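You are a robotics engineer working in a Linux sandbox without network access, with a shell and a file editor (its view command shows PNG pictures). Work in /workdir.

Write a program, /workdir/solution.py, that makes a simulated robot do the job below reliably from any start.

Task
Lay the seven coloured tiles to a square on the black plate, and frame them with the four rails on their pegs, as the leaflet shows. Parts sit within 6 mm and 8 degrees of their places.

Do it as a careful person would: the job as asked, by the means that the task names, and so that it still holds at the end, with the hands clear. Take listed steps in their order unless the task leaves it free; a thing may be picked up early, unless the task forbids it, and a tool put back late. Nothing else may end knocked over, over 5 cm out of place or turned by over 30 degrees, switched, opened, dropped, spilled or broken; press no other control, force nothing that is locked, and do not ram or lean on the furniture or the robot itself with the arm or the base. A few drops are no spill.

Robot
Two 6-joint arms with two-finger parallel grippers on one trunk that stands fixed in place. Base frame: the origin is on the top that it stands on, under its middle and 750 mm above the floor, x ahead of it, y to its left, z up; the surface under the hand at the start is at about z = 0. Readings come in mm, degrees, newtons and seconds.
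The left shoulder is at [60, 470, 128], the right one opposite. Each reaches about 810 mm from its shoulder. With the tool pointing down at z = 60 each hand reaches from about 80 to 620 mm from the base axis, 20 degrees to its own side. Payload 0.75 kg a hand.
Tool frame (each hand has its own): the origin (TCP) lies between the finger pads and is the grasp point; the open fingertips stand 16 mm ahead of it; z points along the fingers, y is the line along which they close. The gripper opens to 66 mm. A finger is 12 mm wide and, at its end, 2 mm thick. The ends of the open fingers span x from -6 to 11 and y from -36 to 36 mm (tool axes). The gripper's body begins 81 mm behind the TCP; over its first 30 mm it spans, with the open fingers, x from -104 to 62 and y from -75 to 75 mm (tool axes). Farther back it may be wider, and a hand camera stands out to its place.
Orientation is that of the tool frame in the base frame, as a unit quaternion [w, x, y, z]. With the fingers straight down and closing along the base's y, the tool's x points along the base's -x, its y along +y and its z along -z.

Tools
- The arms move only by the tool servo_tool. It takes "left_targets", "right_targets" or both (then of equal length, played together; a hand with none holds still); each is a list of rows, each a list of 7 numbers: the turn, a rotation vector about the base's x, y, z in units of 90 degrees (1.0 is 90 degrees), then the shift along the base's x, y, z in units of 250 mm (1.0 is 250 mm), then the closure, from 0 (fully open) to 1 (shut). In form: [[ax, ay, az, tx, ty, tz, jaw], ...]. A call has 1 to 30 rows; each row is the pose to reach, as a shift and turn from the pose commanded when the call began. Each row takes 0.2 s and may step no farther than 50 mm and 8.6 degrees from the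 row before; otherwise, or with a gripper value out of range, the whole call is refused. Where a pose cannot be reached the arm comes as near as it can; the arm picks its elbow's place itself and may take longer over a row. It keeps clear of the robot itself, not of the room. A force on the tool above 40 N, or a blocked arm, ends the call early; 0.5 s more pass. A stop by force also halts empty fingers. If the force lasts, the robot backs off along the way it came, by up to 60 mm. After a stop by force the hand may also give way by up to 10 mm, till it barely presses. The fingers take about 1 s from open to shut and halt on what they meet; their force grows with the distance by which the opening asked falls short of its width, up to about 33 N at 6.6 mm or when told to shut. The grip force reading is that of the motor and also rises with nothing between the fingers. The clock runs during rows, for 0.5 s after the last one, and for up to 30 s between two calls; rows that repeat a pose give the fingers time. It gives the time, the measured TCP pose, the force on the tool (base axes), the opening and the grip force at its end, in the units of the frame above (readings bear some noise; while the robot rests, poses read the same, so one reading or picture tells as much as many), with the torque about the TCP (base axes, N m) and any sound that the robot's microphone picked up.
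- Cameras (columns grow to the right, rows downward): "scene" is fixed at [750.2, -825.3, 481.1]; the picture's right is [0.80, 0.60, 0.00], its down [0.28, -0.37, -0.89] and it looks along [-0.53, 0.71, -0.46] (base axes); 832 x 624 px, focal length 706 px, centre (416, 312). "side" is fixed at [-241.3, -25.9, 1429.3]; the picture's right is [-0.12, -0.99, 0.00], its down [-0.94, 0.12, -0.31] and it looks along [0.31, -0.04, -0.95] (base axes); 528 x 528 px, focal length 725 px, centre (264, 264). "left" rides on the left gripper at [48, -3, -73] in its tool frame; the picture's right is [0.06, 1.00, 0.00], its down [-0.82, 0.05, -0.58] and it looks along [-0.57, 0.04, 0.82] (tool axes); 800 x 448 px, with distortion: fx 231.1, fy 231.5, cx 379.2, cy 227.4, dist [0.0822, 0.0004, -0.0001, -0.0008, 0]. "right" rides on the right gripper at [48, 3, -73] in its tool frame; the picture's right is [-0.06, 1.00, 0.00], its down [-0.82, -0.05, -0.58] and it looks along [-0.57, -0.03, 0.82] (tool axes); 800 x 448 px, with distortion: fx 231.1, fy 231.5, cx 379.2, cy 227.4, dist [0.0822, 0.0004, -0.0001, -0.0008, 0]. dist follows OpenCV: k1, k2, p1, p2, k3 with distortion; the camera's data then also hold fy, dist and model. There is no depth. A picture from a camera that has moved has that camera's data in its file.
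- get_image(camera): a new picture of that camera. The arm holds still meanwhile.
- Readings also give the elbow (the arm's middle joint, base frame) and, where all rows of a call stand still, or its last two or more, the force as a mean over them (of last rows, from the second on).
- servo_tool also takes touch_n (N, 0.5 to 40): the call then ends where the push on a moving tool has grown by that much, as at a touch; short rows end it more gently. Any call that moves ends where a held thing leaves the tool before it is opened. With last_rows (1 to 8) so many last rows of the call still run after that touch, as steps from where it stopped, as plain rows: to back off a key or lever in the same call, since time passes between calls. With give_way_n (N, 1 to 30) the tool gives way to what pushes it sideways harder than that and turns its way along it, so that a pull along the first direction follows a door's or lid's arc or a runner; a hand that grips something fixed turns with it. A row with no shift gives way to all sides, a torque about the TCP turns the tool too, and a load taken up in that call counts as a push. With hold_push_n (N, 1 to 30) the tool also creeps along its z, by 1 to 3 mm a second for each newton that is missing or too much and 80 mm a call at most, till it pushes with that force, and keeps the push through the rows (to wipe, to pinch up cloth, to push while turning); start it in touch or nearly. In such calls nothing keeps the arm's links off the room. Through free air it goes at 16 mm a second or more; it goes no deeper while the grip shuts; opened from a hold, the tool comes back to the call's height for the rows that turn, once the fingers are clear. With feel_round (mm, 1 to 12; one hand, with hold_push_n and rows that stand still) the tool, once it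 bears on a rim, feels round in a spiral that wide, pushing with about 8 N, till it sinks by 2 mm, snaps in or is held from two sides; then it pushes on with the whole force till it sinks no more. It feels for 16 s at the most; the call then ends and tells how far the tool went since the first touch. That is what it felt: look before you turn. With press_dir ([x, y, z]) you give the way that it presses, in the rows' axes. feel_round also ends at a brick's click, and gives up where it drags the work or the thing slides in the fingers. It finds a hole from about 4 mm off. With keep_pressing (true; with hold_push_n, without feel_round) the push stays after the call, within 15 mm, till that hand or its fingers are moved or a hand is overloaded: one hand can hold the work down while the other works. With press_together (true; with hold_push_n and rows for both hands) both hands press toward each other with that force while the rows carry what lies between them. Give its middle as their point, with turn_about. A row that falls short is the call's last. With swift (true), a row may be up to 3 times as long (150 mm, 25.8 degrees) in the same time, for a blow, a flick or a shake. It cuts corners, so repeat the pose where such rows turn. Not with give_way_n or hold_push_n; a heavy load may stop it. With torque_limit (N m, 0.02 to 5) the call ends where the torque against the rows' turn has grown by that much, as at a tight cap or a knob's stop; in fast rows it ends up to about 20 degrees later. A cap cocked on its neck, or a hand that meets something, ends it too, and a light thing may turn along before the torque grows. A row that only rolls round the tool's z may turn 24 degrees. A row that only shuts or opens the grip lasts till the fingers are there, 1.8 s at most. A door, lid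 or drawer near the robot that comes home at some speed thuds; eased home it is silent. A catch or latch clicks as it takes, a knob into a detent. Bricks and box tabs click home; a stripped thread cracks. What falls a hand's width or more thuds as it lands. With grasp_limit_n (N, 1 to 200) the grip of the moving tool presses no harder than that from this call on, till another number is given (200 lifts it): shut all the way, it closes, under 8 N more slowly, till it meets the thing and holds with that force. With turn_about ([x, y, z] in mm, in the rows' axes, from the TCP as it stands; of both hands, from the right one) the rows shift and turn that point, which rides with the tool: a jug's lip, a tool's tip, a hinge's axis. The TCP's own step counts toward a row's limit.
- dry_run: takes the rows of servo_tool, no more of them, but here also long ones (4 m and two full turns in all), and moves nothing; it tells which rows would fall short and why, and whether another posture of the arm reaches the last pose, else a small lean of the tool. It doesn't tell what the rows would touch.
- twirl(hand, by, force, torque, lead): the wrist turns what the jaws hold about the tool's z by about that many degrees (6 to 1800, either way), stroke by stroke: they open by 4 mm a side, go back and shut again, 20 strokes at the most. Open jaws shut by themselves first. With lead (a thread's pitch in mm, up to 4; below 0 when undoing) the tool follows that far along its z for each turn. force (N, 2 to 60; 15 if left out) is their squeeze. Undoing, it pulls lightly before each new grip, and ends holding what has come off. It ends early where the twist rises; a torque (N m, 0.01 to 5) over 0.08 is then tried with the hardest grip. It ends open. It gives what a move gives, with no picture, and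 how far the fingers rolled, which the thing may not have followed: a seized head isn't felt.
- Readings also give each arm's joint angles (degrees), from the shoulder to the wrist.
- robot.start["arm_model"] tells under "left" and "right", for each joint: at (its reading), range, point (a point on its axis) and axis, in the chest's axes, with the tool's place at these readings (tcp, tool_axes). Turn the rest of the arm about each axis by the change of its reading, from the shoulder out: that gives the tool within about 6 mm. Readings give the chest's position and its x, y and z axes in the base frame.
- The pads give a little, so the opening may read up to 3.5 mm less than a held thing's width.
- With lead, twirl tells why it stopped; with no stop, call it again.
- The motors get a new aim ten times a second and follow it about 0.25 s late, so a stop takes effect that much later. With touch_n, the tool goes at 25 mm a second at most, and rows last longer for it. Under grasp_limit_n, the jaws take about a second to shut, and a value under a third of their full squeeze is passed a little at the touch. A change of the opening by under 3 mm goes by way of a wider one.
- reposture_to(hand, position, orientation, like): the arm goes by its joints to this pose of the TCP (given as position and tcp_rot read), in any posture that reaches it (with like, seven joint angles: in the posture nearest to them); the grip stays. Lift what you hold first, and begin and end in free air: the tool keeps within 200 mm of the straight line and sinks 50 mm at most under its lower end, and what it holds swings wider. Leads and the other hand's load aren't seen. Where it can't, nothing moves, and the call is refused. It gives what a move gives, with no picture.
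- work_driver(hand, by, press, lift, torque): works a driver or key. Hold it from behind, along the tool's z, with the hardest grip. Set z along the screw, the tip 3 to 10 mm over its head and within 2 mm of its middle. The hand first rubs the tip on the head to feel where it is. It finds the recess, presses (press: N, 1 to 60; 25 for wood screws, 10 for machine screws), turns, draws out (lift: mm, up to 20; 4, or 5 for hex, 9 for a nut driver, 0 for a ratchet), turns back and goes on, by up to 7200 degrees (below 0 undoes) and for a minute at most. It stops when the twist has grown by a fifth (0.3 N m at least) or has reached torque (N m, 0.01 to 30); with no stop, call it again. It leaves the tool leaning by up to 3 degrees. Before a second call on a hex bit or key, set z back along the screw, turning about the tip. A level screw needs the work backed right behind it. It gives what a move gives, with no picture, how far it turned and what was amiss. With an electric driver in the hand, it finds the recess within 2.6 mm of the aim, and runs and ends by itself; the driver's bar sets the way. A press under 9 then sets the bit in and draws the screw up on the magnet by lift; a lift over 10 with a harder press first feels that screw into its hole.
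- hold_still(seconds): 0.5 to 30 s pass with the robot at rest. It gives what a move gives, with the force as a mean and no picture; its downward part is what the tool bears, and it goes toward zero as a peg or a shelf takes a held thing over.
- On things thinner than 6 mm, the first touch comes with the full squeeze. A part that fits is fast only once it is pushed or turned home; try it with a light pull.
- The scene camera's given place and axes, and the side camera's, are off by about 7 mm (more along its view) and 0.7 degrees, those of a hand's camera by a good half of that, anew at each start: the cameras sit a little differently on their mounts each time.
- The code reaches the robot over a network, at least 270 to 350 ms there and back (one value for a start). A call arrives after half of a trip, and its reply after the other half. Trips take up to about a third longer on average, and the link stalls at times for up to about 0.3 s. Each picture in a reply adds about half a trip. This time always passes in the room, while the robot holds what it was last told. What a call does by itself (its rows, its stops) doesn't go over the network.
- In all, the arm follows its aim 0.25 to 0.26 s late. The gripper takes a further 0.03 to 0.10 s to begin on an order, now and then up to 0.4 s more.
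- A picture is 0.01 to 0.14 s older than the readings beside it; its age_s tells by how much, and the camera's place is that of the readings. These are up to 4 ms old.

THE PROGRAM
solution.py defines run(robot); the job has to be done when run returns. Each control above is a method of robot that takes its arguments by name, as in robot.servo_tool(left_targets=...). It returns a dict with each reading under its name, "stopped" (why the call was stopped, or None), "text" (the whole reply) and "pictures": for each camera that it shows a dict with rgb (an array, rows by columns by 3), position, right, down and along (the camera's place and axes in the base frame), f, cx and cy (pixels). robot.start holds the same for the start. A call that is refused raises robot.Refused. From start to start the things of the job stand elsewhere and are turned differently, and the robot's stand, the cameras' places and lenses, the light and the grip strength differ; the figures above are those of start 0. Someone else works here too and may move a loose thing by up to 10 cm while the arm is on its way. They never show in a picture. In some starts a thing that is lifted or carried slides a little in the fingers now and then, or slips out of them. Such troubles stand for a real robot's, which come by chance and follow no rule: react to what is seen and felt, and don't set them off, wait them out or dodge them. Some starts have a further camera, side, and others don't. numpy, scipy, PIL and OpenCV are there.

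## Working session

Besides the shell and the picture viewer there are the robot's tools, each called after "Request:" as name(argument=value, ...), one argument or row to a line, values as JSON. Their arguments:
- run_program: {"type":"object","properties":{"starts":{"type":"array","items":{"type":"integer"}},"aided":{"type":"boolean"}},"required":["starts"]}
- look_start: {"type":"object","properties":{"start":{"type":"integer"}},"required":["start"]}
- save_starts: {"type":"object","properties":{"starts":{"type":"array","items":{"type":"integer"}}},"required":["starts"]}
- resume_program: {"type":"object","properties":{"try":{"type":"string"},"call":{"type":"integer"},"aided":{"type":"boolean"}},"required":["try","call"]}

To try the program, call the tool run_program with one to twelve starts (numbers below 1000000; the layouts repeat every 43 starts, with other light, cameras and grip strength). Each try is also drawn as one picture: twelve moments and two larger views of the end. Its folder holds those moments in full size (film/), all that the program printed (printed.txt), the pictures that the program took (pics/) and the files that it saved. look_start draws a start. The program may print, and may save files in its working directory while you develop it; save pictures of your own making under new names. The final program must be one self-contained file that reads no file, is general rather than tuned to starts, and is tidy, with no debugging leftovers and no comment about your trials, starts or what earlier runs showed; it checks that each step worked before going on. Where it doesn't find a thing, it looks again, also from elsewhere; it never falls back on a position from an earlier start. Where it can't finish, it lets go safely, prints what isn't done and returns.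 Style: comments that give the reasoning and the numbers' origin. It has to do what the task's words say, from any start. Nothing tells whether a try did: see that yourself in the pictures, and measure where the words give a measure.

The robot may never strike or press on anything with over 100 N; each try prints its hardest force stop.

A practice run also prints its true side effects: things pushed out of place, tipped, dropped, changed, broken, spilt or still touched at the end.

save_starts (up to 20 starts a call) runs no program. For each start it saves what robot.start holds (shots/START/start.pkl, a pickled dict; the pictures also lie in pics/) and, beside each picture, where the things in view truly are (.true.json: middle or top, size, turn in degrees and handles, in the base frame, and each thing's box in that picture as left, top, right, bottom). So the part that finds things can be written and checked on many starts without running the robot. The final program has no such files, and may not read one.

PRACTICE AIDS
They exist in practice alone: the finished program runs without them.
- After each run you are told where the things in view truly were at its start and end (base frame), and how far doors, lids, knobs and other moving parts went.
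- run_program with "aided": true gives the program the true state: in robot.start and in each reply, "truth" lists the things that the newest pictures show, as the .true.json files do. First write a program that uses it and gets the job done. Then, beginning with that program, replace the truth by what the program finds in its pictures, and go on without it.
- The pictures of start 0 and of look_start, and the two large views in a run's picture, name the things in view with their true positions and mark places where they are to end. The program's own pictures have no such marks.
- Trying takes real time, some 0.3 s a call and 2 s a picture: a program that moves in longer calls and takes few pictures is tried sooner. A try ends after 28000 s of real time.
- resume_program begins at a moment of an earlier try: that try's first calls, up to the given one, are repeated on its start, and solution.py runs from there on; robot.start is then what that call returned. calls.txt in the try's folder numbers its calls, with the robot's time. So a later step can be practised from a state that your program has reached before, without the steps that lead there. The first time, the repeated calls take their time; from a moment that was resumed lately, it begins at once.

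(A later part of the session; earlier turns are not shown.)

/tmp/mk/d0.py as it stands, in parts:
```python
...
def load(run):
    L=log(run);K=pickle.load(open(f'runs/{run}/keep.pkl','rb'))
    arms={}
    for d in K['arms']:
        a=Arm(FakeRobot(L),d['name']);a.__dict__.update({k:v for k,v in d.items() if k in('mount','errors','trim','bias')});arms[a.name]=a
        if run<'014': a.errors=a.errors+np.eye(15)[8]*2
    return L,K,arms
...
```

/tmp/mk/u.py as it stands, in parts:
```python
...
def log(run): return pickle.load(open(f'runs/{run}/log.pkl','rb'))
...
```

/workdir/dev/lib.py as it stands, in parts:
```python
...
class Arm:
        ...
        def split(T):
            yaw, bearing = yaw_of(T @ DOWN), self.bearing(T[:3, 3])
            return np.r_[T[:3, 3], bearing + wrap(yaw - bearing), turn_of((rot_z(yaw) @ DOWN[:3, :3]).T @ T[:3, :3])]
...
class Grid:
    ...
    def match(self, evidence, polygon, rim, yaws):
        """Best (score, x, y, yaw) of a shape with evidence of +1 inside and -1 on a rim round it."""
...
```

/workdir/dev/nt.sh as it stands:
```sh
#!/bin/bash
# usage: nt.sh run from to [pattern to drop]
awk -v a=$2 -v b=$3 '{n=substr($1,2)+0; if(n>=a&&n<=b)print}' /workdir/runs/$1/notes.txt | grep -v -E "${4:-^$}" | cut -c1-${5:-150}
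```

```bash
cd /workdir; for s in 11 16 22 36; do echo == $s; grep -E "nudge|pushed" runs/021_start$s/notes.txt | paste - - | sed -E 's/\[ +/[/g; s/ +/ /g' | cut -c1-170 | head -40; done
```

```text
== 11
[188] nudge pink 0 left 0.2 0.2 from [-8.18 11.58 0.33 0.03]	[194] pushed 31.7 31.6 gave [-1.46 0.69 -0.19] force [-1.3 1.2 5.8]
[228] nudge blue 1 left 0.2 2.0 from [-4.33 5.69 0.23 0.36]	[233] pushed 25.25 24.3 gave [0.37 0.65 -1.19] force [-0.9 2.4 6.7]
[241] nudge pink 0 left 0.2 2.0 from [0.61 3.03 0.09 0.16]	[249] pushed 18.57 18.4 gave [-2.07 -0.24 -1.58] force [-3. 2.5 6.3]
[299] nudge yellow 1 left 0.59 0.2 from [-1.36 1.11 0.57 -0.06]	[304] pushed 9.77 10.0 gave [-0.6 0.4 -0.5] force [1.1 -1.2 2.4]
[312] nudge yellow 0 left 2.38 0.2 from [1.38 3.97 0.65 0.28]	[318] pushed 10.04 10.0 gave [-0.33 -0.01 -0.8 ] force [-1.5 0.7 4.1]
[354] nudge orange 0 left 0.59 0.2 from [-2.2 5.02 0.57 -0.3 ]	[359] pushed 14.78 15.1 gave [0.01 0.4 -1. ] force [1. -1.6 5.7]
[367] nudge orange 1 left 0.39 0.2 from [-7.56 -0.63 0.56 0.1 ]	[373] pushed 19.16 18.9 gave [0.31 0.31 -0.37] force [-0.6 -0.2 5.4]
[409] nudge orange 0 left 0.59 0.2 from [3.67 0.38 0.54 0.42]	[414] pushed 14.97 15.1 gave [-0.56 0.41 -1.47] force [-0.9 1.1 1.5]
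[447] nudge purple 0 left 1.8 0.2 from [-2.99 5.1 0.64 0.42]	[452] pushed 9.67 10.0 gave [-0.19 0.2 -0.5 ] force [0.9 -1.1 2.6]
[485] nudge purple 0 left 0.62 0.2 from [-7.45 5.48 0.66 13.52]	[490] pushed 18.12 18.1 gave [-0.19 0.2 -0.7 ] force [-0.5 -0.5 2.3]
[499] nudge purple 1 left 2.64 0.2 from [-5.76 -2.21 0.53 5.06]	[505] pushed 21.88 21.9 gave [-0.32 0.22 -0.99] force [-0.6 0.6 6.1]
[513] nudge red 3 left 0.39 0.2 from [-2.7 -4.06 0.54 -1.77]	[522] pushed 15.45 14.9 gave [-0.02 0.41 -0.69] force [-1.2 0.6 3. ]
[530] nudge yellow 0 left 2.71 0.2 from [1.48 1.57 0.54 1.79]	[536] pushed 12.2 11.9 gave [-0.19 -0.64 -0.5 ] force [-1.4 -0.2 6. ]
[545] nudge red 3 left 0.39 0.8 from [0.55 -3.13 0.56 -2.52]	[552] pushed 8.35 7.8 gave [0.22 0.53 -0.8 ] force [-0.6 2.6 4.5]
[560] nudge red 3 left 0.39 1.4 from [1.25 -3.12 0.57 -2.87]	[565] pushed 9.75 10.0 gave [-0.75 0.28 -0.08] force [-1.9 3.6 -0.9]
[581] nudge red 3 left 0.39 0.2 from [1.38 -3.01 0.6 -2.93]	[586] pushed 6.87 5.9 gave [-0.01 0.45 -0.59] force [0.7 -0.9 1.8]
[594] nudge red 3 left 0.39 0.8 from [1.38 -3.07 0.4 -2.88]	[599] pushed 6.92 5.4 gave [1.54 0.21 -0.32] force [0.2 -0.4 7. ]
[607] nudge yellow 0 left 2.71 0.2 from [1.28 0.38 0.04 -0.46]	[613] pushed 9.14 9.7 gave [-0.39 -0.49 -0.6 ] force [-1.6 1.5 5. ]
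[622] nudge red 3 left 0.39 1.4 from [1.14 -2.46 0.33 -2.9 ]	[628] pushed 10.41 10.0 gave [0.07 0.21 -0.79] force [-1.8 -0.1 3.9]
[636] nudge yellow 0 left 2.71 0.8 from [1.3 -0.01 0.16 -0.73]	[642] pushed 10.23 10.0 gave [-0.35 0.46 -0.2 ] force [-2.5 2.5 -0.2]
[828] nudge red 3 left 0.39 0.2 from [0.28 -0.1 0.35 -2.24]	[833] pushed 6.89 5.9 gave [-0.12 0.41 -0.39] force [-0.1 -2. 2. ]
[841] nudge purple 1 left 2.64 0.2 from [-0.34 -1.21 0.4 -0.2 ]	[848] pushed 10.49 10.0 gave [-0.08 0.54 -0.6 ] force [0. 1.2 2.6]
[856] nudge purple 1 left 2.64 0.8 from [-0.19 -1.19 0.44 -0.15]	[861] pushed 9.89 10.0 gave [-0.09 0.2 -0.7 ] force [0. 1.3 2.3]
== 16
[132] nudge pink 0 left 0.19 0.2 from [-6.91 13.01 0.12 0.29]	[139] pushed 31.94 30.7 gave [0.22 -1.31 -0.25] force [0.3 -0.6 5.9]
[174] nudge blue 1 left 0.19 2.0 from [-4.67 7.77 0.29 0.32]	[179] pushed 31.0 28.8 gave [0.51 -1.17 0.07] force [-0.3 -0.9 6.5]
[187] nudge pink 0 left 0.19 2.0 from [0.87 3. 0.06 0.38]	[192] pushed 13.73 12.1 gave [-1.27 -0.62 0.09] force [-0.2 -1.6 7.4]
[265] nudge yellow 1 left 0.58 0.2 from [-9.2 -3.87 0.42 -1.17]	[270] pushed 26.69 26.0 gave [2.86 2.16 0.19] force [1.9 -2.1 8.1]
[278] nudge pink 0 left 0.19 2.0 from [-0.04 4.33 0.18 0.33]	[284] pushed 18.81 16.4 gave [-1.43 -1.31 0.09] force [-1.3 -0.7 7.8]
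[292] nudge yellow 0 left 2.39 0.2 from [1.7 5.46 0.4 1.15]	[297] pushed 12.39 11.5 gave [0.73 1.75 -0.08] force [0.3 0.8 8.3]
[306] nudge yellow 0 left 2.39 0.8 from [1.74 5.06 0.42 1.3 ]	[312] pushed 14.82 14.9 gave [-0.1 0. -0.4] force [1.2 -1.1 2.3]
[345] nudge orange 1 left 0.39 0.2 from [-2.85 -0.71 0.47 1.23]	[350] pushed 7.5 8.1 gave [-0.09 0.35 -0.37] force [0.8 -1.5 3.3]
[358] nudge orange 0 left 0.59 0.2 from [0.94 -1.06 0.39 -0.14]	[364] pushed 10.41 9.9 gave [-0.1 0.1 -0.7] force [0.9 -1.7 4.8]
[486] nudge yellow 1 left 1.98 0.2 from [-12.92 -10.72 0.03 6.09]	[492] pushed 40.31 39.7 gave [2.72 2.62 -0.87] force [0.8 0.7 5.7]
[500] nudge yellow 0 left 5.01 0.2 from [2.62 5.19 0.87 5.77]	[506] pushed 14.93 14.9 gave [-0.1 0.1 -0.5] force [0.7 -1.5 5.1]
[537] nudge yellow 1 left 0.45 0.2 from [1.55 0.62 0.04 3.49]	[543] pushed 5.55 5.9 gave [-0.43 0.22 -0.49] force [1.4 -1.7 2.5]
[584] nudge purple 0 left 1.8 0.2 from [-3.35 4.59 0.64 0.85]	[589] pushed 9.03 9.6 gave [-0.4 -0.59 -0. ] force [-2.4 1.5 4.1]
[621] nudge purple 0 left 0.63 0.2 from [-7.06 5.68 0.78 9.82]	[627] pushed 20.78 20.5 gave [-0.56 -3.27 0.34] force [1.5 -2.8 5.2]
[636] nudge purple 1 left 2.64 0.2 from [-5.55 -4.41 0.59 1.74]	[642] pushed 19.89 18.0 gave [2.04 0.7 0.26] force [0.6 1.6 8.8]
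[650] nudge yellow 0 left 2.72 0.2 from [2.03 2.92 0.24 1.23]	[655] pushed 12.71 13.0 gave [-0.04 -0. 0.1 ] force [-2. 1. 0.3]
[664] nudge red 1 left 0.39 0.2 from [1.34 -1.98 0.52 -2.74]	[670] pushed 7.97 8.1 gave [-0.49 -0.12 0.09] force [-0.8 1.3 0.2]
[678] nudge red 1 left 0.39 0.8 from [1.33 -1.94 0.54 -2.79]	[683] pushed 6.64 5.9 gave [0.1 0.1 -0.5] force [0.5 -2.2 5.5]
== 22
[138] nudge pink 0 left 0.06 0.2 from [-7.83 9.91 0.61 -0.39]	[148] pushed 31.91 31.5 gave [1.16 -1.05 0.03] force [-0.8 -0.1 5.6]
[182] nudge blue 1 left 0.06 2.0 from [-6.89 5.57 1.16 0.23]	[188] pushed 29.97 29.2 gave [0.51 0.69 0.09] force [-2.1 3.6 10.2]
[199] nudge pink 0 left 0.2 2.0 from [0.81 1.9 0.37 -0.12]	[205] pushed 12.72 12.2 gave [-2.22 -0.33 -0.22] force [-1.8 2.1 8.8]
[238] nudge pink 0 left 0.06 2.0 from [-0.09 0.62 -0.14 0.12]	[244] pushed 15.07 12.7 gave [-0.93 -0.48 -0. ] force [-1.4 1.6 9.9]
[252] nudge blue 1 left 0.06 2.0 from [-0.1 -0.45 1.03 -0.42]	[258] pushed 12.71 11.0 gave [0.53 0.31 0. ] force [-1.8 3.7 8. ]
[319] nudge red 2 left 3.27 0.2 from [-8.3 13.86 -0.19 0.99]	[326] pushed 30.45 29.7 gave [0.66 -0.34 -0.07] force [2. -2.1 4. ]
[334] nudge orange 0 left 0.46 0.2 from [1.31 2.7 1.15 1.05]	[339] pushed 16.58 16.6 gave [6.31 6.32 0.07] force [0.4 4. 9.7]
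[347] nudge orange 0 left 0.46 0.8 from [1.22 1.95 0.89 0.99]	[353] pushed 13.69 13.6 gave [5.36 5.35 0.08] force [1.3 0.2 9.7]
[361] nudge orange 0 left 0.45 1.4 from [1.19 1.92 0.96 0.93]	[371] pushed 16.84 16.6 gave [6.06 6.21 -0.23] force [-1.1 3.5 7.3]
[404] nudge orange 0 left 0.46 0.2 from [2.46 1.5 0.67 -1.81]	[411] pushed 14.6 14.5 gave [5.52 5.81 -0.13] force [0.2 3.8 9.8]
[419] nudge orange 0 left 0.46 0.8 from [2.48 1.53 0.83 -1.73]	[424] pushed 14.85 14.5 gave [5.44 5.39 0.27] force [2.6 0.6 9.9]
[432] nudge orange 0 left 0.46 1.4 from [2.47 1.51 0.85 -1.78]	[437] pushed 18.49 17.5 gave [6.54 6.39 -0.63] force [0.4 3.8 7.8]
[505] nudge orange 0 left 0.46 0.2 from [3.01 0.52 0.79 -2.23]	[516] pushed 13.14 13.1 gave [-0.09 0.13 -0.71] force [-0.7 0.8 2.9]
[549] nudge purple 1 left 2.51 0.2 from [-5.21 4.92 -0.19 0.41]	[555] pushed 17.87 17.9 gave [-1.12 -0.58 -0.2 ] force [-0.2 0.7 2.5]
[563] nudge purple 0 left 0.88 0.2 from [1.86 3.95 0.76 0.59]	[568] pushed 14.38 13.8 gave [-0.63 -1.24 0.11] force [-1. 0. 4.6]
[577] nudge red 3 left 0.26 0.2 from [-0.95 -2.35 0.84 -0.94]	[582] pushed 11.54 11.3 gave [3.63 0.54 0.11] force [1.4 -0.8 5.1]
[590] nudge yellow 0 left 3.07 0.2 from [0.77 1.65 0.65 -0.54]	[595] pushed 12.88 12.7 gave [-1.04 -1.32 0.2 ] force [-1.7 2.8 4.8]
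[604] nudge purple 1 left 2.51 0.8 from [-0.93 -2.48 0.7 0.15]	[609] pushed 12.1 11.0 gave [3. 0.37 0.21] force [1.4 0.5 6.8]
[617] nudge yellow 0 left 3.07 0.8 from [1.47 -0.05 0.62 -0.33]	[624] pushed 9.03 9.0 gave [-0.11 -0.2 -0. ] force [-1.3 3. 6.5]
== 36
[151] nudge pink 0 left 0.2 0.2 from [-7.01 11.27 0.14 -0.27]	[156] pushed 29.94 30.0 gave [-0. 0.11 -0.4 ] force [-1. 0.8 4. ]
[192] nudge blue 1 left 0.2 2.0 from [-5.22 7.33 0.25 -0.33]	[197] pushed 30.43 30.0 gave [-0.4 -0.3 0.1] force [-0.5 0. -0.4]
[205] nudge pink 0 left 0.2 2.0 from [-0.59 3.01 -0.14 1.39]	[210] pushed 19.67 19.2 gave [-0.7 -0.61 -0.4 ] force [-0.6 -0.1 3.5]
[315] nudge yellow 1 left 0.59 0.2 from [-2.02 0.52 0.47 1.15]	[320] pushed 9.73 10.0 gave [-0.1 0.2 0.1] force [-1.6 1.6 -0.5]
[328] nudge pink 0 left 0.2 2.0 from [-0.68 0.12 0.32 -0.13]	[333] pushed 12.47 10.8 gave [-0.85 0.74 -0.6 ] force [-0.1 0.3 6.2]
[383] nudge blue 1 left 0.2 2.0 from [-6.8 -7.67 0.01 -1.05]	[389] pushed 12.74 12.4 gave [-0.32 0.96 -0.49] force [-2.6 3. 6.2]
[445] nudge pink 0 left 0.2 2.0 from [0.86 0.89 0.27 -0.03]	[451] pushed 12.98 11.9 gave [-0.7 -0.31 -0.1 ] force [-2.1 1.9 5.4]
[484] nudge orange 0 left 0.59 0.2 from [0.76 1.54 0.52 2.51]	[489] pushed 14.19 14.0 gave [-0.18 0.33 -1.2 ] force [-1. 0.1 5.3]
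[497] nudge red 2 left 2.07 0.2 from [-5.29 1.03 0.71 0.07]	[502] pushed 10.11 10.0 gave [-0.06 -0.33 0.09] force [-0.9 0.5 0.1]
[559] nudge purple 0 left 0.62 0.2 from [-3.42 4.24 0.59 0.3 ]	[564] pushed 18.01 18.1 gave [0.03 -0.23 0.11] force [-0.9 0.3 0.8]
[573] nudge red 3 left 0.39 0.2 from [-3.5 -1.72 0.45 -1.45]	[578] pushed 15.31 15.1 gave [0. 0.3 -0.6] force [-1. 1.4 1.1]
[586] nudge purple 1 left 2.65 0.2 from [-3.9 -1.52 0.45 0.73]	[593] pushed 17.86 18.1 gave [0.57 0.12 0.11] force [-0.1 1.4 1.1]
[601] nudge yellow 0 left 2.82 0.2 from [0.72 3.46 0.41 0.25]	[606] pushed 15.72 15.9 gave [0.1 -0.1 0.1] force [-1.6 2.3 -0.7]
```

```bash
cd /workdir; for s in 11 16 22 36; do echo == $s; grep -E "land|pushed" runs/021_start$s/notes.txt | grep -B1 pushed | grep -v '^--' | paste - - | sed -E 's/\[ +/[/g; s/ +/ /g; s/force//g' | cut -c1-150 | head -14; done; dev/nt.sh 021_start22 326 345 "laid|measure"
```

```text
== 11
[193] land [-0.18 0.5 -0.54]  [0.5 -0.2 2.9]	[194] pushed 31.7 31.6 gave [-1.46 0.69 -0.19]  [-1.3 1.2 5.8]
[232] land [-0.03 -1.42 0.23]  [0.4 -1.3 3.8]	[233] pushed 25.25 24.3 gave [0.37 0.65 -1.19]  [-0.9 2.4 6.7]
[248] land [-0.04 1.02 0.91]  [1. -1.5 3.4]	[249] pushed 18.57 18.4 gave [-2.07 -0.24 -1.58]  [-3. 2.5 6.3]
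[303] land [0.65 -0.43 0.21]  [0.3 -0.7 2.7]	[304] pushed 9.77 10.0 gave [-0.6 0.4 -0.5]  [1.1 -1.2 2.4]
[317] land [0.3 0.39 0.25]  [0. -0.5 2. ]	[318] pushed 10.04 10.0 gave [-0.33 -0.01 -0.8 ]  [-1.5 0.7 4.1]
[358] land [0.5 0.44 0.27]  [0.3 -2. 3.2]	[359] pushed 14.78 15.1 gave [0.01 0.4 -1. ]  [1. -1.6 5.7]
[372] land [-0.82 -0.47 -0.46]  [-0.3 -1.6 2.4]	[373] pushed 19.16 18.9 gave [0.31 0.31 -0.37]  [-0.6 -0.2 5.4]
[413] land [-0.16 -0.44 0.98]  [0.2 -1.3 2.9]	[414] pushed 14.97 15.1 gave [-0.56 0.41 -1.47]  [-0.9 1.1 1.5]
[451] land [0.27 -0.11 0.47]  [0.7 -0.7 2.3]	[452] pushed 9.67 10.0 gave [-0.19 0.2 -0.5 ]  [0.9 -1.1 2.6]
[489] land [-0.26 -0.43 0.09]  [0.5 -0.3 3.4]	[490] pushed 18.12 18.1 gave [-0.19 0.2 -0.7 ]  [-0.5 -0.5 2.3]
[504] land [-0.23 0.54 0.08]  [0.8 -1.1 2.3]	[505] pushed 21.88 21.9 gave [-0.32 0.22 -0.99]  [-0.6 0.6 6.1]
[521] land [-0.72 0.84 0.25]  [1.3 -1.4 2.7]	[522] pushed 15.45 14.9 gave [-0.02 0.41 -0.69]  [-1.2 0.6 3. ]
[535] land [0.27 0.72 -0.13]  [1.1 -1. 3. ]	[536] pushed 12.2 11.9 gave [-0.19 -0.64 -0.5 ]  [-1.4 -0.2 6. ]
[551] land [-0. 0.03 -0.15]  [1.2 -1.9 2.6]	[552] pushed 8.35 7.8 gave [0.22 0.53 -0.8 ]  [-0.6 2.6 4.5]
== 16
[138] land [-0.87 -0.44 -0.12]  [0.3 -1.6 3. ]	[139] pushed 31.94 30.7 gave [0.22 -1.31 -0.25]  [0.3 -0.6 5.9]
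[178] land [-0.43 0.16 -0.27]  [-0.9 -0.2 7. ]	[179] pushed 31.0 28.8 gave [0.51 -1.17 0.07]  [-0.3 -0.9 6.5]
[191] land [0.4 -0.84 -0.37]  [0.9 -1.1 5.1]	[192] pushed 13.73 12.1 gave [-1.27 -0.62 0.09]  [-0.2 -1.6 7.4]
[269] land [0.49 0.15 -0.43]  [0. -0.6 7.9]	[270] pushed 26.69 26.0 gave [2.86 2.16 0.19]  [1.9 -2.1 8.1]
[283] land [0.1 0.09 -0.2 ]  [-0.1 -0.9 2.2]	[284] pushed 18.81 16.4 gave [-1.43 -1.31 0.09]  [-1.3 -0.7 7.8]
[296] land [0.13 0.47 -0.34]  [0.2 -1. 6.5]	[297] pushed 12.39 11.5 gave [0.73 1.75 -0.08]  [0.3 0.8 8.3]
[311] land [0.48 0.95 0.9 ]  [0.4 -1. 3.3]	[312] pushed 14.82 14.9 gave [-0.1 0. -0.4]  [1.2 -1.1 2.3]
[349] land [0.67 0.89 0.35]  [0.5 -1. 3.5]	[350] pushed 7.5 8.1 gave [-0.09 0.35 -0.37]  [0.8 -1.5 3.3]
[363] land [-0.11 0.71 0.57]  [0.7 -1.3 3.2]	[364] pushed 10.41 9.9 gave [-0.1 0.1 -0.7]  [0.9 -1.7 4.8]
[491] land [0.2 0.83 -0.42]  [1.7 -0.8 3.4]	[492] pushed 40.31 39.7 gave [2.72 2.62 -0.87]  [0.8 0.7 5.7]
[505] land [0.54 0.04 -0.26]  [0.1 0.3 2.6]	[506] pushed 14.93 14.9 gave [-0.1 0.1 -0.5]  [0.7 -1.5 5.1]
[542] land [1.27 -1. -0.47]  [0.4 -1.2 3.3]	[543] pushed 5.55 5.9 gave [-0.43 0.22 -0.49]  [1.4 -1.7 2.5]
[588] land [-1.26 0.45 -0.45]  [0.2 -1.3 5.7]	[589] pushed 9.03 9.6 gave [-0.4 -0.59 -0. ]  [-2.4 1.5 4.1]
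[626] land [-0.92 0.69 -0.25]  [0.6 -1.2 8.5]	[627] pushed 20.78 20.5 gave [-0.56 -3.27 0.34]  [1.5 -2.8 5.2]
== 22
[147] land [-1.53 0.83 0.23]  [0.4 -0.9 7. ]	[148] pushed 31.91 31.5 gave [1.16 -1.05 0.03]  [-0.8 -0.1 5.6]
[187] land [0.12 -0.41 0.31]  [0.4 1. 7.9]	[188] pushed 29.97 29.2 gave [0.51 0.69 0.09]  [-2.1 3.6 10.2]
[204] land [0.2 -1.36 0.65]  [-0.6 -1.2 5.4]	[205] pushed 12.72 12.2 gave [-2.22 -0.33 -0.22]  [-1.8 2.1 8.8]
[243] land [-0.45 0.15 0.44]  [0.3 -0.2 3.4]	[244] pushed 15.07 12.7 gave [-0.93 -0.48 -0. ]  [-1.4 1.6 9.9]
[257] land [0.78 0.86 0.26]  [1.1 -2. 8.4]	[258] pushed 12.71 11.0 gave [0.53 0.31 0. ]  [-1.8 3.7 8. ]
[325] land [1.54 0.2 0.31]  [0.3 -0.7 2.7]	[326] pushed 30.45 29.7 gave [0.66 -0.34 -0.07]  [2. -2.1 4. ]
[338] land [0.16 0.87 0.26]  [0.2 -0.4 5.7]	[339] pushed 16.58 16.6 gave [6.31 6.32 0.07]  [0.4 4. 9.7]
[352] land [0.45 -1.44 0.18]  [-0.4 -0.4 6.8]	[353] pushed 13.69 13.6 gave [5.36 5.35 0.08]  [1.3 0.2 9.7]
[370] land [0.09 0.22 0.43]  [0.6 -0.8 5.2]	[371] pushed 16.84 16.6 gave [6.06 6.21 -0.23]  [-1.1 3.5 7.3]
[410] land [-0.3 -0.1 0.39]  [-0.1 -0.6 7.9]	[411] pushed 14.6 14.5 gave [5.52 5.81 -0.13]  [0.2 3.8 9.8]
[423] land [-0.44 -0.45 0.02]  [0.4 -0.9 8.1]	[424] pushed 14.85 14.5 gave [5.44 5.39 0.27]  [2.6 0.6 9.9]
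[436] land [-0.22 0.56 0.85]  [1.5 -0.9 3.4]	[437] pushed 18.49 17.5 gave [6.54 6.39 -0.63]  [0.4 3.8 7.8]
[515] land [-0.82 -0.62 1.08]  [0.7 -1.2 3.3]	[516] pushed 13.14 13.1 gave [-0.09 0.13 -0.71]  [-0.7 0.8 2.9]
[554] land [0.67 -0.27 0.31]  [-0.3 -0.8 3.5]	[555] pushed 17.87 17.9 gave [-1.12 -0.58 -0.2 ]  [-0.2 0.7 2.5]
== 36
[155] land [-0.18 0.31 0.13]  [-0.8 -1. 2.8]	[156] pushed 29.94 30.0 gave [-0. 0.11 -0.4 ]  [-1. 0.8 4. ]
[196] land [0.87 1.2 -0.68]  [1.1 -1.8 7. ]	[197] pushed 30.43 30.0 gave [-0.4 -0.3 0.1]  [-0.5 0. -0.4]
[209] land [-0.98 0.17 0.15]  [0. -0.5 2.7]	[210] pushed 19.67 19.2 gave [-0.7 -0.61 -0.4 ]  [-0.6 -0.1 3.5]
[319] land [0.64 0.4 -0.47]  [0.3 0.2 5.7]	[320] pushed 9.73 10.0 gave [-0.1 0.2 0.1]  [-1.6 1.6 -0.5]
[332] land [0.33 -0.85 0.19]  [0.1 -1.2 2.6]	[333] pushed 12.47 10.8 gave [-0.85 0.74 -0.6 ]  [-0.1 0.3 6.2]
[388] land [-0.57 0.14 0.15]  [0.8 -1.3 2.9]	[389] pushed 12.74 12.4 gave [-0.32 0.96 -0.49]  [-2.6 3. 6.2]
[450] land [-0.27 -0.16 -0.05]  [-0.5 -0.8 2.9]	[451] pushed 12.98 11.9 gave [-0.7 -0.31 -0.1 ]  [-2.1 1.9 5.4]
[488] land [-0.23 0.97 0.75]  [0.4 -0.9 3.1]	[489] pushed 14.19 14.0 gave [-0.18 0.33 -1.2 ]  [-1. 0.1 5.3]
[501] land [0.14 0.91 -0.41]  [-0.3 -0.7 6.8]	[502] pushed 10.11 10.0 gave [-0.06 -0.33 0.09]  [-0.9 0.5 0.1]
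[563] land [0.09 0.61 -0.11]  [-1.1 0.3 8.2]	[564] pushed 18.01 18.1 gave [0.03 -0.23 0.11]  [-0.9 0.3 0.8]
[577] land [0.11 0.16 0.14]  [0. -0.9 3.5]	[578] pushed 15.31 15.1 gave [0. 0.3 -0.6]  [-1. 1.4 1.1]
[592] land [-0.89 -1.14 -0.41]  [0.1 -0.6 2.5]	[593] pushed 17.86 18.1 gave [0.57 0.12 0.11]  [-0.1 1.4 1.1]
[605] land [-0.2 0.36 -0.25]  [0.1 0.2 8.1]	[606] pushed 15.72 15.9 gave [0.1 -0.1 0.1]  [-1.6 2.3 -0.7]
[326]   pushed 30.45 29.7 gave [ 0.66 -0.34 -0.07] force [ 2.  -2.1  4. ]
[330] move left [316.94  73.41 105.  ] 0.0 1 miss [-0.1  -1.26 -0.49] None
[331]   plate [331.94  73.41] [-0.22 -0.65  0.35  0.02  0.1  -0.17] 103 99
[333] move left [344.93  80.91 105.  ] -150.0 1 miss [-1.36 -0.27 -1.04] None
[334]   plate [331.75  72.18] [0.   0.   0.97 0.03 0.05 0.  ] 108 102
[334]   inspected pink [0.99 0.33 1.11 0.28] 0.14 False
[334]   inspected blue [ 1.95 -0.07  1.95  0.03] 0.15 False
[334]   inspected yellow [-0.15  1.36  1.74 -0.62] 0.04 False
[334]   inspected orange [1.31 2.7  1.15 1.05] 0.05 False
[334]   inspected red [ 0.85  5.5  -0.35  1.16] 0.12 False
[334]   inspected rail [ 0.27  0.26  0.88 -0.54] 0.11 False
[334]   inspected rail [0.02 1.04 1.59 0.12] 0.05 False
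[334] nudge orange 0 left 0.46 0.2 from [1.31 2.7  1.15 1.05]
[335] move left [326.58  89.83  60.8 ] -45.56 1 miss [-0.15  2.25  2.12] None
[337]   rehearse [-0.13  0.25  0.2 ]
[338]   land [0.16 0.87 0.26] force [ 0.2 -0.4  5.7]
[339]   pushed 16.58 16.6 gave [6.31 6.32 0.07] force [0.4 4.  9.7]
[343] move left [316.75  72.18 105.  ] 0.0 1 miss [-2.26 -2.38  2.5 ] None
[344]   plate [331.75  72.18] [-0.32  0.35  0.28  0.05  0.09 -0.02] 104 100
```

```bash
cd /workdir; cat dev/show.py dev/v.py dev/cl.py; python3 dev/cl.py 021_start22 left 334 343
```

```text
# usage: show.py run i j k ...  (call numbers of pictures; negative = from the end)
from u import *
L=log(sys.argv[1]);P=[i for i,e in enumerate(L) if e[0]=='get_image']
idx=[P[int(a)] if int(a)<0 else min(P,key=lambda p:abs(p-int(a))) for a in sys.argv[2:]];print(idx)
sheet([pic(L[i])['rgb'][:330,130:630] for i in idx],min(3,len(idx)),1)
from d0 import *
import lib
exec(open('dev/x5.py').read())
def state(run,call=None):
    K=pickle.load(open(f'runs/{run}/keep.pkl','rb'))['states']
    c=max(k for k in K if call is None or k<=call) if call is None or min(K)<=call else min(K)
    return restore(K[c],None)
def vshot(L,job,i): return shot(L,{a.name:a for a in job.arms},i)
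def crop(sh,draws,c,half=110,k=2):
    im=cv2.resize(sh.rgb,None,fx=k,fy=k,interpolation=cv2.INTER_CUBIC)
    for p,T in draws: draw(im,sh,p,T,k=k)
    cs,_=cv2.findContours(cv2.resize(sh.clear,None,fx=k,fy=k),cv2.RETR_LIST,cv2.CHAIN_APPROX_NONE);cv2.drawContours(im,cs,-1,(0,255,255),1)
    return cv2.getRectSubPix(im,(2*half*k,2*half*k),(c[0]*k,c[1]*k))
from u import *
L=log(sys.argv[1]);arm=sys.argv[2]
for i in range(int(sys.argv[3]),int(sys.argv[4])+1):
    n,k,r=L[i]
    if n=='servo_tool':
        rows=np.array(k.get(arm+'_targets',[[0]*7]))
        print(i,len(rows),'last',rows[-1]*[90,90,90,250,250,250,1],'t',r['clock'],'pos',r[arm+'_position'],'F',r[arm+'_wrist_force'],'gap',r[arm+'_finger_gap'],r[arm+'_grip_force'],r['stopped'],r.get('sound',''))
    else: print(i,n)
334 get_image
335 15 last [ -0.71  -3.14 104.29 -14.03   9.   -32.64   0.98] t 735.9 pos [330.4, 97.2, 78.2] F [3.3, -4.9, -2.1] gap 0.0 25.8 None 
336 9 last [  0.85   1.42   0.2    1.36   0.55 -43.17   0.98] t 738.6 pos [331.1, 95.3, 46.1] F [0.8, -0.5, 3.7] gap 0.0 26.1 None 
337 12 last [-0.24 -0.12 -0.2  -0.54 -0.15 -0.2   0.98] t 741.9 pos [330.4, 95.4, 46.1] F [0.0, -0.3, 3.1] gap 0.0 25.6 None 
338 9 last [  0.01   0.14   0.12   0.08  -0.21 -16.15   0.98] t 744.6 pos [330.7, 96.0, 30.2] F [0.2, -0.4, 5.7] gap 0.0 25.9 None 
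339 1 last [0.   0.   0.   0.   0.   0.   0.75] t 746.1 pos [336.9, 102.2, 30.3] F [0.4, 4.0, 9.7] gap 16.6 0.0 None 
340 1 last [0.   0.   0.   0.   0.   0.   0.98] t 747.6 pos [330.7, 95.5, 30.2] F [-0.7, 0.2, 8.0] gap 0.0 26.0 None 
341 4 last [-1.76 -1.48 -0.08  3.06 -3.71 65.56  0.98] t 749.4 pos [332.9, 94.3, 78.8] F [0.7, -2.2, -4.6] gap 0.0 25.6 None 
342 1 last [0. 0. 0. 0. 0. 0. 0.] t 751.6 pos [333.1, 94.1, 80.3] F [2.7, -4.1, -2.7] gap 66.0 0.1 None 
343 7 last [ -1.06   0.64  46.   -13.81 -15.74  42.74   0.  ] t 754.0 pos [320.1, 77.3, 121.5] F [2.0, -1.2, -3.9] gap 66.0 0.1 None 
```

```bash
cd /workdir; cat dev/u.py dev/d0.py | head -60; for s in 11 16 22 36; do echo == $s; python3 - <<E
import re,pickle,numpy as np
L=pickle.load(open('runs/021_start$s/log.pkl','rb'))
R=[]
for l in open('runs/021_start$s/notes.txt'):
    m=re.match(r'\[(\d+)\]\s+plate \[.*?\] \[(.*?)\] (\d+) (\d+)',l)
    if m:
        i=int(m[1]);v=np.array(m[2].split(),float)
        p=list(L[i][2]['pictures'].values())[0]
        R.append([p['position'][2],*v,int(m[3])])
R=np.array(R)
np.set_printoptions(precision=2,suppress=True)
for a,b in((0,125),(125,145),(145,175),(175,260)):
    k=(R[:,0]>=a)&(R[:,0]<b)
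    if k.any():print(a,b,k.sum(),R[k,1:].mean(0),R[k,1:].std(0))
E
done
```

```text
import sys,pickle,glob; sys.path.insert(0,'dev')
from lib import *
np.set_printoptions(precision=2,suppress=True,linewidth=200)
def log(run): return pickle.load(open(f'runs/{run}/log.pkl','rb'))
def pic(e):
    p=dict(list(e[2]['pictures'].values())[0]);p['rgb']=cv2.imdecode(p['png'],1);return p
def sheet(ims,cols,scale=1,name='v/a.png'):
    ims=[cv2.resize(np.uint8(np.clip(i,0,255)),None,fx=scale,fy=scale,interpolation=cv2.INTER_AREA if scale<1 else cv2.INTER_CUBIC) for i in ims]
    while len(ims)%cols: ims.append(ims[0]*0)
    cv2.imwrite(name,np.vstack([np.hstack(ims[i:i+cols]) for i in range(0,len(ims),cols)])[:,:,::-1])
def joints(L,name):
    """(call, commanded q, read q, rows) per servo call of one arm"""
    side=1 if name=='left' else -1;sh=np.array([60,470*side,128.])
    rq=lambda r:np.array(r[name+'_joint angles'])[[0,1,3,4,5,6]]*DEG*(-side,1,1,-side,1,-side)
    C=forward(sh,rq(L[0][2]));out=[]
    for i,e in enumerate(L):
        if e[0]=='servo_tool' and name+'_targets' in e[1]:
            Ts=[pose(turn(np.array(r[:3])*90*DEG)@C[:3,:3],C[:3,3]+np.array(r[3:6])*250) for r in e[1][name+'_targets']];C=Ts[-1]
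            out.append((i,inverse(sh,C)/DEG,rq(e[2])/DEG,np.array([inverse(sh,T) for T in Ts])/DEG,e[2]))
    return out
from u import *
class FakeRobot:
    def __init__(s,L): s.start=L[0][2]
def load(run):
    L=log(run);K=pickle.load(open(f'runs/{run}/keep.pkl','rb'))
    arms={}
    for d in K['arms']:
        a=Arm(FakeRobot(L),d['name']);a.__dict__.update({k:v for k,v in d.items() if k in('mount','errors','trim','bias')});arms[a.name]=a
        if run<'014': a.errors=a.errors+np.eye(15)[8]*2
    return L,K,arms
def shot(L,arms,i):
    e=L[i];a=arms[e[1]['camera']];p=pic(e)
    for j in range(i,-1,-1):
        if a.name+'_finger_gap' in L[j][2]: a.gap=L[j][2][a.name+'_finger_gap'];break
    u,_,v=np.linalg.svd(np.array([p['right'],p['down'],p['along']]).T)
    q=inverse(a.shoulder,pose(u@v,p['position'])@inv(tool_camera(a.side)))
    return Shot(a,p,q)
RUNS=['012_start%d'%s for s in (9,16,36,45,29,14,23,6,24,13,42,18)]+['011_start10']
def set_tint(L,K,arms):
    S={i:shot(L,arms,i) for i,t in K['tags'].items() if t=='survey'}
    for a in arms.values():
        t=np.median([s.table/s.table[1] for s in S.values() if s.arm is a],axis=0);a.tint=t/(TABLE_COLOUR/TABLE_COLOUR[1])
    return S
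def draw(im,sh,part,T,col=(255,255,255),k=1):
    for f in (at_height(part.outline,part.height),at_height(part.outline,0))[:1+part.is_rail]:
        uv=sh.project(apply(T,f));cv2.polylines(im,[np.int32(((uv+.5)*k-.5)*16)],True,col,1,cv2.LINE_AA,4)
    if part.is_rail:
        for h in HOLES:
            uv=sh.project(apply(T,at_height([h+HOLE_RADIUS*rot_z(a)[:2,0] for a in np.arange(16)*np.pi/8],12)));cv2.polylines(im,[np.int32(((uv+.5)*k-.5)*16)],True,col,1,cv2.LINE_AA,4)
def truth_all(L):
    th={}
    for e in L:
        t=e[2].get('truth') or []
        for x in (t['things'] if isinstance(t,dict) else t):
            if 'size' in x: th[(x['name'],tuple(x['centre']))]=x
    return list(th.values())
== 11
0 125 33 [ 0.21 -0.22  0.01  0.   -0.01 -0.   32.06] [ 0.32  0.26  0.16  0.01  0.01  0.04 15.87]
125 145 12 [-0.04  0.08  0.02  0.    0.    0.   26.83] [ 0.17  0.26  0.07  0.01  0.01  0.03 10.06]
145 175 15 [ 0.18 -0.12  0.16  0.01  0.01 -0.   48.93] [ 0.34  0.45  0.32  0.02  0.03  0.06 19.68]
175 260 83 [-0.07 -0.32 -0.02  0.03  0.01 -0.04 89.8 ] [ 0.27  0.4   0.09  0.03  0.03  0.05 10.5 ]
== 16
0 125 21 [ 0.2  -0.02  0.2  -0.    0.02 -0.01 37.9 ] [ 0.44  0.17  0.33  0.03  0.05  0.07 17.67]
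125 145 6 [ 0.31  0.05  0.14  0.01  0.02  0.06 35.33] [ 0.29  0.25  0.32  0.02  0.04  0.08 10.75]
145 175 22 [-0.01 -0.05  0.36  0.    0.06 -0.01 72.95] [ 0.51  0.24  0.22  0.03  0.04  0.05 29.78]
175 260 79 [ 0.15 -0.08  0.31 -0.01  0.09 -0.03 94.53] [ 0.51  0.23  0.16  0.02  0.03  0.06 15.76]
== 22
0 125 35 [ 0.22  0.2   0.47  0.03  0.03 -0.02 35.49] [ 0.38  0.28  0.39  0.05  0.04  0.07 19.8 ]
125 145 4 [ 0.38  0.1   0.03  0.01  0.   -0.01 28.5 ] [ 0.34  0.38  0.33  0.02  0.02  0.05 18.17]
145 175 11 [ 0.23  0.1   0.45 -0.    0.02 -0.02 54.82] [ 0.28  0.23  0.34  0.02  0.04  0.05 18.23]
175 260 64 [  0.16   0.06   0.53   0.02   0.07  -0.01 106.14] [0.27 0.46 0.23 0.02 0.03 0.07 6.32]
== 36
0 125 19 [ 0.07  0.18  0.2   0.03  0.    0.01 30.53] [ 0.37  0.25  0.26  0.02  0.02  0.07 12.22]
125 145 10 [ 0.11  0.37  0.28  0.03  0.03  0.06 37.5 ] [ 0.31  0.4   0.16  0.03  0.04  0.08 22.87]
145 175 23 [ 0.13  0.04  0.33  0.02  0.04 -0.   66.74] [ 0.46  0.41  0.2   0.03  0.03  0.06 29.67]
175 260 66 [-0.15 -0.08  0.26  0.04  0.05 -0.03 93.32] [ 0.48  0.57  0.12  0.02  0.03  0.07 13.83]
```

```bash
cd /workdir; dev/nt.sh 021_start11 651 790 "measure|plate|move|rehearse|laid" 130 | grep -v -E "inspected (pink|blue|green|orange)" | sed -E 's/\[ +/[/g; s/ +/ /g'
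```

```text
[651] inspected yellow [1.52 -0.54 0.18 -0.33] 0.05 False
[651] inspected red [1.9 -2.34 0.51 -2.75] 0.03 False
[651] inspected purple [0.4 -2.11 0.58 -0.51] 0.04 False
[651] inspected rail [0.67 0.22 0.32 -0.18] 0.01 False
[651] inspected rail [0.34 -0.54 0.08 0.03] 0.02 False
[651] overhang -0.31
[651] KEPT
[651] relocate rail right 0.0 0.0 to [202.5 55. 0. ] 90.0
[659] land [-0.68 0.45 -0.31] force [0.7 0.5 2.6]
[660] closed 16.7 18.0
[662] held rail [-1.56 0.03 1.87 0.04 -0.06 -0.12] 0.96 0.96 gap 16.7
[664] held rail [-1.78 -0.06 1.9 0.04 -0.17 -0.07] 0.9 0.9 gap 16.7
[666] set down [0.02 0.52 0.84]
[668] fetch rail left 0.0 0.0
[676] land [0.54 -0.95 -0.55] force [0.6 -1.2 2.1]
[677] closed 16.7 18.0
[679] held rail [0.71 -0.05 1.12 0.01 0.01 0.14] 0.92 0.92 gap 16.7
[681] held rail [0.69 -0.02 1.02 0.01 -0.02 0.14] 0.96 0.96 gap 16.7
[683] held rail [0.67 -0.02 0.97 0.01 0.02 0.14] 0.96 0.96 gap 16.7
[686] entry [0. 0.] [-0.13 -0.16 -0.22] [0.6 -0.9 2.6]
[687] seat 3.0 [0.43 0.16 2.37] [1. 0.2 3.7]
[688] seat -2.0 [0.54 -0.23 0.57] [-0.4 1.1 13.4]
[689] held rail [0.71 -0.03 1.05 -0. 0.1 0.15] 0.87 0.6 gap 16.7
[689] seated [0.56 -0.38 0.52 0.09] 0.26
[696] inspected yellow [1.47 -0.42 0.37 -0.17] 0.03 False
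[696] inspected red [1.89 -2.36 0.52 -2.74] 0.04 False
[696] inspected purple [0.35 -2.11 0.48 -0.5 ] 0.04 False
[696] inspected rail [0.44 0.22 0.51 -0.08] 0.02 False
[696] inspected rail [0.3 -0.46 0.31 -0. ] 0.02 False
[696] inspected rail [0.26 -0.06 0.14 -0.01] 0.08 False
[696] KEPT
[702] fetch rail right 3.55 3.5
[708] land [-1.48 0.44 0.22] force [0.2 1.5 3.5]
[709] closed 17.3 18.0
[711] held rail [1.8 -0.96 0.83 0.05 -0.25 -1.25] 0.98 0.98 gap 17.3
[713] held rail [1.6 -0.91 1.16 0.1 -0.04 -1.23] 0.98 0.98 gap 17.3
[715] held rail [1.51 -0.85 1.25 0.07 -0. -1.23] 0.97 0.97 gap 17.3
[718] entry [0. 0.] [-0.08 1.02 1.54] [0.6 1.7 3.1]
[719] seat 3.0 [0.05 0.32 5.54] [0. -0.5 6.8]
[720] seat -2.0 [0.07 0.46 5.25] [-1.4 -5.4 14. ]
[722] held rail [1.85 -0.48 3.8 0.05 -3.3 -0.7 ] 0.7 0.94 gap 17.0
[725] entry [0. 0.] [0.77 0.72 3.59] [-0.1 0.3 7.2]
[726] seat 3.0 [0.92 1.4 12. ] [0.5 0.1 13.8]
[728] held rail [1.86 -0.37 3.29 0.05 -2.76 -0.57] 0.98 0.98 gap 17.0
[730] entry [0. 0.] [1.25 1. 3.3 ] [0.4 0.7 8.2]
[732] held rail [1.83 -0.35 3.48 0.05 -2.88 -0.51] 0.98 0.98 gap 17.0
[734] entry [0.9 0. ] [-0.07 1.58 3.49] [1.2 3.1 10.9]
[736] held rail [1.89 -0.34 3.09 0.03 -2.55 -0.48] 1.0 1.0 gap 17.0
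[739] entry [0. 0.9] [0.85 1.96 3.52] [-0.8 -1. 7.6]
[741] held rail [1.82 -0.34 2.95 0.03 -2.27 -0.49] 0.98 0.98 gap 17.0
[744] entry [-0.9 0. ] [0.31 1.57 1.06] [0.1 0.7 3.4]
[746] held rail [1.83 -0.19 4.28 0.04 -3.69 -0.37] 0.98 0.98 gap 17.0
[748] entry [-0. -0.9] [2.12 0.82 3.27] [1.4 4.2 7.2]
[750] held rail [1.77 -0.18 2.53 0.03 -1.68 -0.31] 1.0 1.0 gap 17.0
[753] entry [1.5 0. ] [0.94 -0.03 3.07] [0.3 -0.3 6.6]
[754] seat 3.0 [1.18 1.28 11.2 ] [-0.7 -4.5 11.9]
[756] held rail [1.58 -0.23 0.71 0.02 0.54 -0.32] 0.97 0.97 gap 17.0
[758] entry [0.46 1.43] [-0.79 -1.13 -0.56] [0.2 0.6 2.5]
[760] held rail [1.43 -0.22 0.81 0.01 0.76 -0.34] 0.95 0.79 gap 17.0
[763] entry [-1.21 0.88] [-0.36 1.55 0.91] [0.2 -0.8 2.8]
[765] held rail [1.51 -0.19 2.19 -0.01 -0.71 -0.28] 0.95 0.78 gap 17.0
[768] entry [-1.21 -0.88] [-1.6 2.39 0.54] [-0.8 -1. 3.5]
[770] held rail [1.68 -0.11 3.36 0.01 -2.3 -0.2 ] 0.98 0.98 gap 17.0
[772] entry [0.46 -1.43] [1.15 0.72 3.85] [-0.9 -0.3 6.4]
[772] TROUBLE a rail does not go onto its pegs
[774] held rail [1.79 -0.22 2.22 0.01 -1.23 -0.32] 0.98 0.98 gap 17.0
[776] held rail [1.74 -0.22 2.25 0.01 -1.17 -0.33] 0.97 0.98 gap 17.0
[778] set down [0. -1.21 0.22]
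[787] inspected yellow [1.63 -0.17 0.64 0.38] 0.02 False
[787] inspected red [2.5 -0.59 1.4 -2.72] 0.04 False
[787] inspected purple [1.57 -0.75 0.77 -0.57] 0.08 False
[787] inspected rail [0.62 0.53 1.55 -0.27] 0.03 False
[787] inspected rail [0.92 1.45 1.21 -1.43] 3.29 False
[787] inspected rail [0.09 0.59 0.78 -0.97] 0.0 False
[787] TROUBLE a rail left the proper place
```

```bash
cd /workdir; for s in 16 22 36 11; do echo == $s; grep -E "fetch rail|entry|seat|TROUBLE|overhang" runs/021_start$s/notes.txt | sed -E 's/\[ +/[/g; s/ +/ /g' | awk '{n=substr($1,2)+0; if(!("'$s'"=="11" && n>650 && n<790))print}' | cut -c1-100 | head -60; done
```

```text
== 16
[55] fetch rail left 0.0 0.0
[70] entry [0. 0.] [0.09 -0.1 0.11] [1.3 -1. 3.1]
[71] seat 3.0 [-0.64 -0.23 2.1 ] [2.8 -3.2 2.6]
[72] seat -2.0 [0.07 -0.56 0.88] [1.8 -2. 10.3]
[73] seated [0.22 -0.32 0.55 0.06] 0.24
[80] fetch rail right 0.0 0.0
[97] entry [0. 0.] [0.71 -0.56 -0.1 ] [-0.5 -1.7 2.4]
[98] seat 3.0 [0.21 -0.17 0.95] [2. 3.5 3.3]
[99] seat -2.0 [0.66 0.33 0.63] [-4.7 -8.2 4.8]
[100] seated [0.6 0.34 0.36 -0.02] 0.31
[213] TROUBLE the yellow tile slipped out of the fingers
[415] TROUBLE the purple tile slipped out of the fingers
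[436] TROUBLE seen from close by, the purple tile needs another grasp
[461] TROUBLE the left hand does not come down where it should
[473] TROUBLE the yellow tile left the proper place
[524] TROUBLE the purple tile is no longer where it was
[691] overhang -0.7
[696] fetch rail left 4.1 3.12
[718] entry [0. 0.] [0.03 0.2 0.86] [0.5 -2. 3.2]
[719] seat 3.0 [0.35 -0.53 3.66] [0.3 -1.3 2.9]
[720] seat -2.0 [0.84 -0.68 1.01] [-2.3 1.4 10.8]
[721] seated [0.72 -0.46 0.97 0.03] 0.27
[729] fetch rail right 1.39 1.0
[746] entry [0. 0.] [0.89 -0.63 -0.69] [-3.6 -9. 1.4]
[747] seat 3.0 [0.7 0.26 4.12] [0.1 1.4 2.7]
[748] seat -2.0 [0.58 0.49 0.72] [0.9 2.8 8.6]
[749] seated [0.06 -0.02 0.59 0.1 ] 0.13
== 22
[54] fetch rail left 1.3 0.0
[74] entry [0. 0.] [-0.46 -0.32 -0.02] [1.2 -0.5 2.8]
[75] seat 3.0 [-0.13 -0.45 2.58] [0.7 -0.4 2.5]
[76] seat -2.0 [0.16 -1.01 0.98] [1.6 -1.5 13.1]
[77] seated [0.15 -0.33 0.75 0.24] 0.08
[84] fetch rail right 0.0 0.0
[101] entry [0. 0.] [0.74 -1.05 0.03] [0.6 0.8 2.6]
[102] seat 3.0 [0.81 0.49 3.37] [0.1 1.3 3.6]
[103] seat -2.0 [0.88 0.65 0.33] [4.6 7.9 9.9]
[104] seated [0.74 0.38 0.33 0.02] 0.38
[491] TROUBLE the green tile does not come down clear of its neighbours
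[633] overhang -1.36
[649] fetch rail left 0.0 0.0
[668] entry [0. 0.] [0.23 -0.11 -0.99] [0.7 -0.3 2.5]
[669] seat 3.0 [0.23 0.03 2.99] [-0.4 0.8 2.2]
[670] seat -2.0 [0.27 -0.1 1.4 ] [0. 0.6 13. ]
[671] seated [0.03 -0.1 1.2 0.05] 0.58
[678] fetch rail right 1.75 1.5
[695] entry [0. 0.] [-1.54 0.2 -0.13] [1.2 1.9 5.9]
[700] entry [0. 0.] [0.91 -0.26 2.22] [1.9 2.9 5.5]
[701] seat 3.0 [0.74 1.22 9.08] [0.3 -0.6 9. ]
[707] entry [0. 0.] [-1.02 -0.23 0.26] [0.2 0.3 2.9]
[708] seat 3.0 [0.28 0.44 3.72] [0.3 1.8 4. ]
[709] seat -2.0 [0.51 0.7 0.56] [0.6 1.3 6.7]
[710] seated [0.21 0.88 0.46 -0.01] 0.15
== 36
[54] fetch rail right 4.48 4.12
[78] entry [0. 0.] [-0.13 0.22 0.07] [-1.1 -0.1 2. ]
[79] seat 3.0 [-0.54 -0.25 3.49] [0.6 1.1 3.6]
[80] seat -2.0 [0.16 0.47 0.4 ] [-2.9 -4.6 4.1]
[81] seated [0.15 0.55 1.48 -0.03] 0.63
[89] fetch rail right 0.0 0.0
[106] entry [0. 0.] [1.45 0. -0.42] [-0.6 0.2 2.6]
[110] entry [0. 0.] [1.36 -1.04 0.2 ] [1.2 0.6 2. ]
[114] entry [0. 0.] [-0.42 0.1 -0.75] [0.6 -1.1 1.8]
[115] seat 3.0 [0.54 0.04 1.45] [0.8 2.1 1.9]
[116] seat -2.0 [0.67 0.28 0.75] [1. 3.2 9.8]
[117] seated [0.49 0.22 0.6 0.19] 0.38
[245] TROUBLE the yellow tile slipped out of the fingers
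[278] TROUBLE the left hand does not come down where it should
[352] TROUBLE the orange tile slipped out of the fingers
[364] TROUBLE the blue tile left the proper place
[399] TROUBLE seen from close by, the orange tile needs another grasp
[615] overhang -1.46
[635] fetch rail left 0.0 0.0
[651] entry [0. 0.] [-0.13 -0.06 -0.3 ] [1.2 -0.3 2.9]
[652] seat 3.0 [0.01 0. 2.68] [0.2 -2. 2.5]
[653] seat -2.0 [-0.19 -0.23 0.88] [-0.8 0.4 9.9]
[654] seated [-0.45 -0.31 1. 0.36] 0.22
[661] fetch rail right 3.13 1.0
[678] entry [0. 0.] [-0.06 -0.18 -0.35] [-0.4 0. 4.2]
[679] seat 3.0 [0.21 0.09 2.44] [-0.4 1.7 3.7]
[680] seat -2.0 [0.33 0.32 0.84] [1.3 3.1 10.1]
[681] seated [-0.32 -0.03 0.7 0.18] 0.18
== 11
[59] fetch rail right 4.48 4.12
[63] TROUBLE a rail is no longer where it was
[69] fetch rail right 4.48 4.12
[87] entry [0. 0.] [-0.17 -0.03 0.02] [-0.2 0. 4.5]
[88] seat 3.0 [0.72 1.27 8.23] [-0.1 -0.4 8.1]
[94] entry [0. 0.] [0.6 0.76 0.41] [2.2 2. 4.9]
[95] seat 3.0 [1.59 2.57 8.74] [4.3 5.7 10.1]
[100] entry [0. 0.] [0.9 -0.21 0.88] [0.3 0.2 1.8]
[101] seat 3.0 [2.11 1.52 8.12] [4.7 5. 8.8]
[105] entry [0.9 0. ] [-0.49 -0. 0.18] [-2.8 -3.8 3.2]
[106] seat 3.0 [0.69 1.2 8.19] [-2.7 -2.8 8. ]
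[111] entry [0. 0.9] [-0.24 0.61 0.39] [-0.7 -1. 2.5]
[112] seat 3.0 [1.28 2.48 8.58] [0.9 1.8 8.6]
[116] entry [-0.9 0. ] [-0.2 -0.43 1.19] [1.1 0.5 3.5]
[117] seat 3.0 [-1.37 -0.42 1.87] [-2.3 -1.7 1.6]
[118] seat -2.0 [-0.77 0.51 0.81] [-6. -7. 4.9]
[119] seated [0.13 0.36 1.35 0.02] 0.62
[127] fetch rail right 0.0 0.0
[146] entry [0. 0.] [0.43 1.39 2.55] [0.4 0.9 5. ]
[151] entry [0. 0.] [0.61 -0.34 -0.09] [0.2 0. 2.6]
[152] seat 3.0 [-0.46 -0.43 2.6 ] [-1.9 -3. 1.9]
[153] seat -2.0 [-0. 0.1 0.82] [2.4 5.7 10.3]
[154] seated [-0.38 0.19 0.89 0.11] 0.69
[573] overhang 0.33
[573] TROUBLE the tiles do not close up enough for the last rails
[800] fetch rail left 0.0 0.0
[817] entry [0. 0.] [0.57 0.68 0.15] [1.2 -1.8 2.5]
[818] seat 3.0 [-0.01 0.35 4.76] [2.5 -4.7 6.9]
[819] seat -2.0 [-0.15 -0.06 0.35] [1.6 -2.4 9.7]
[820] seated [0.15 -0.19 0.79 -0.19] 0.28
[869] overhang 0.63
[869] TROUBLE the tiles do not close up enough for the last rails
[877] overhang 0.6
[877] TROUBLE the tiles do not close up enough for the last rails
[885] overhang 0.58
[885] TROUBLE the tiles do not close up enough for the last rails
[893] overhang 0.59
[893] TROUBLE the tiles do not close up enough for the last rails
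[901] overhang 0.56
[901] TROUBLE the tiles do not close up enough for the last rails
```

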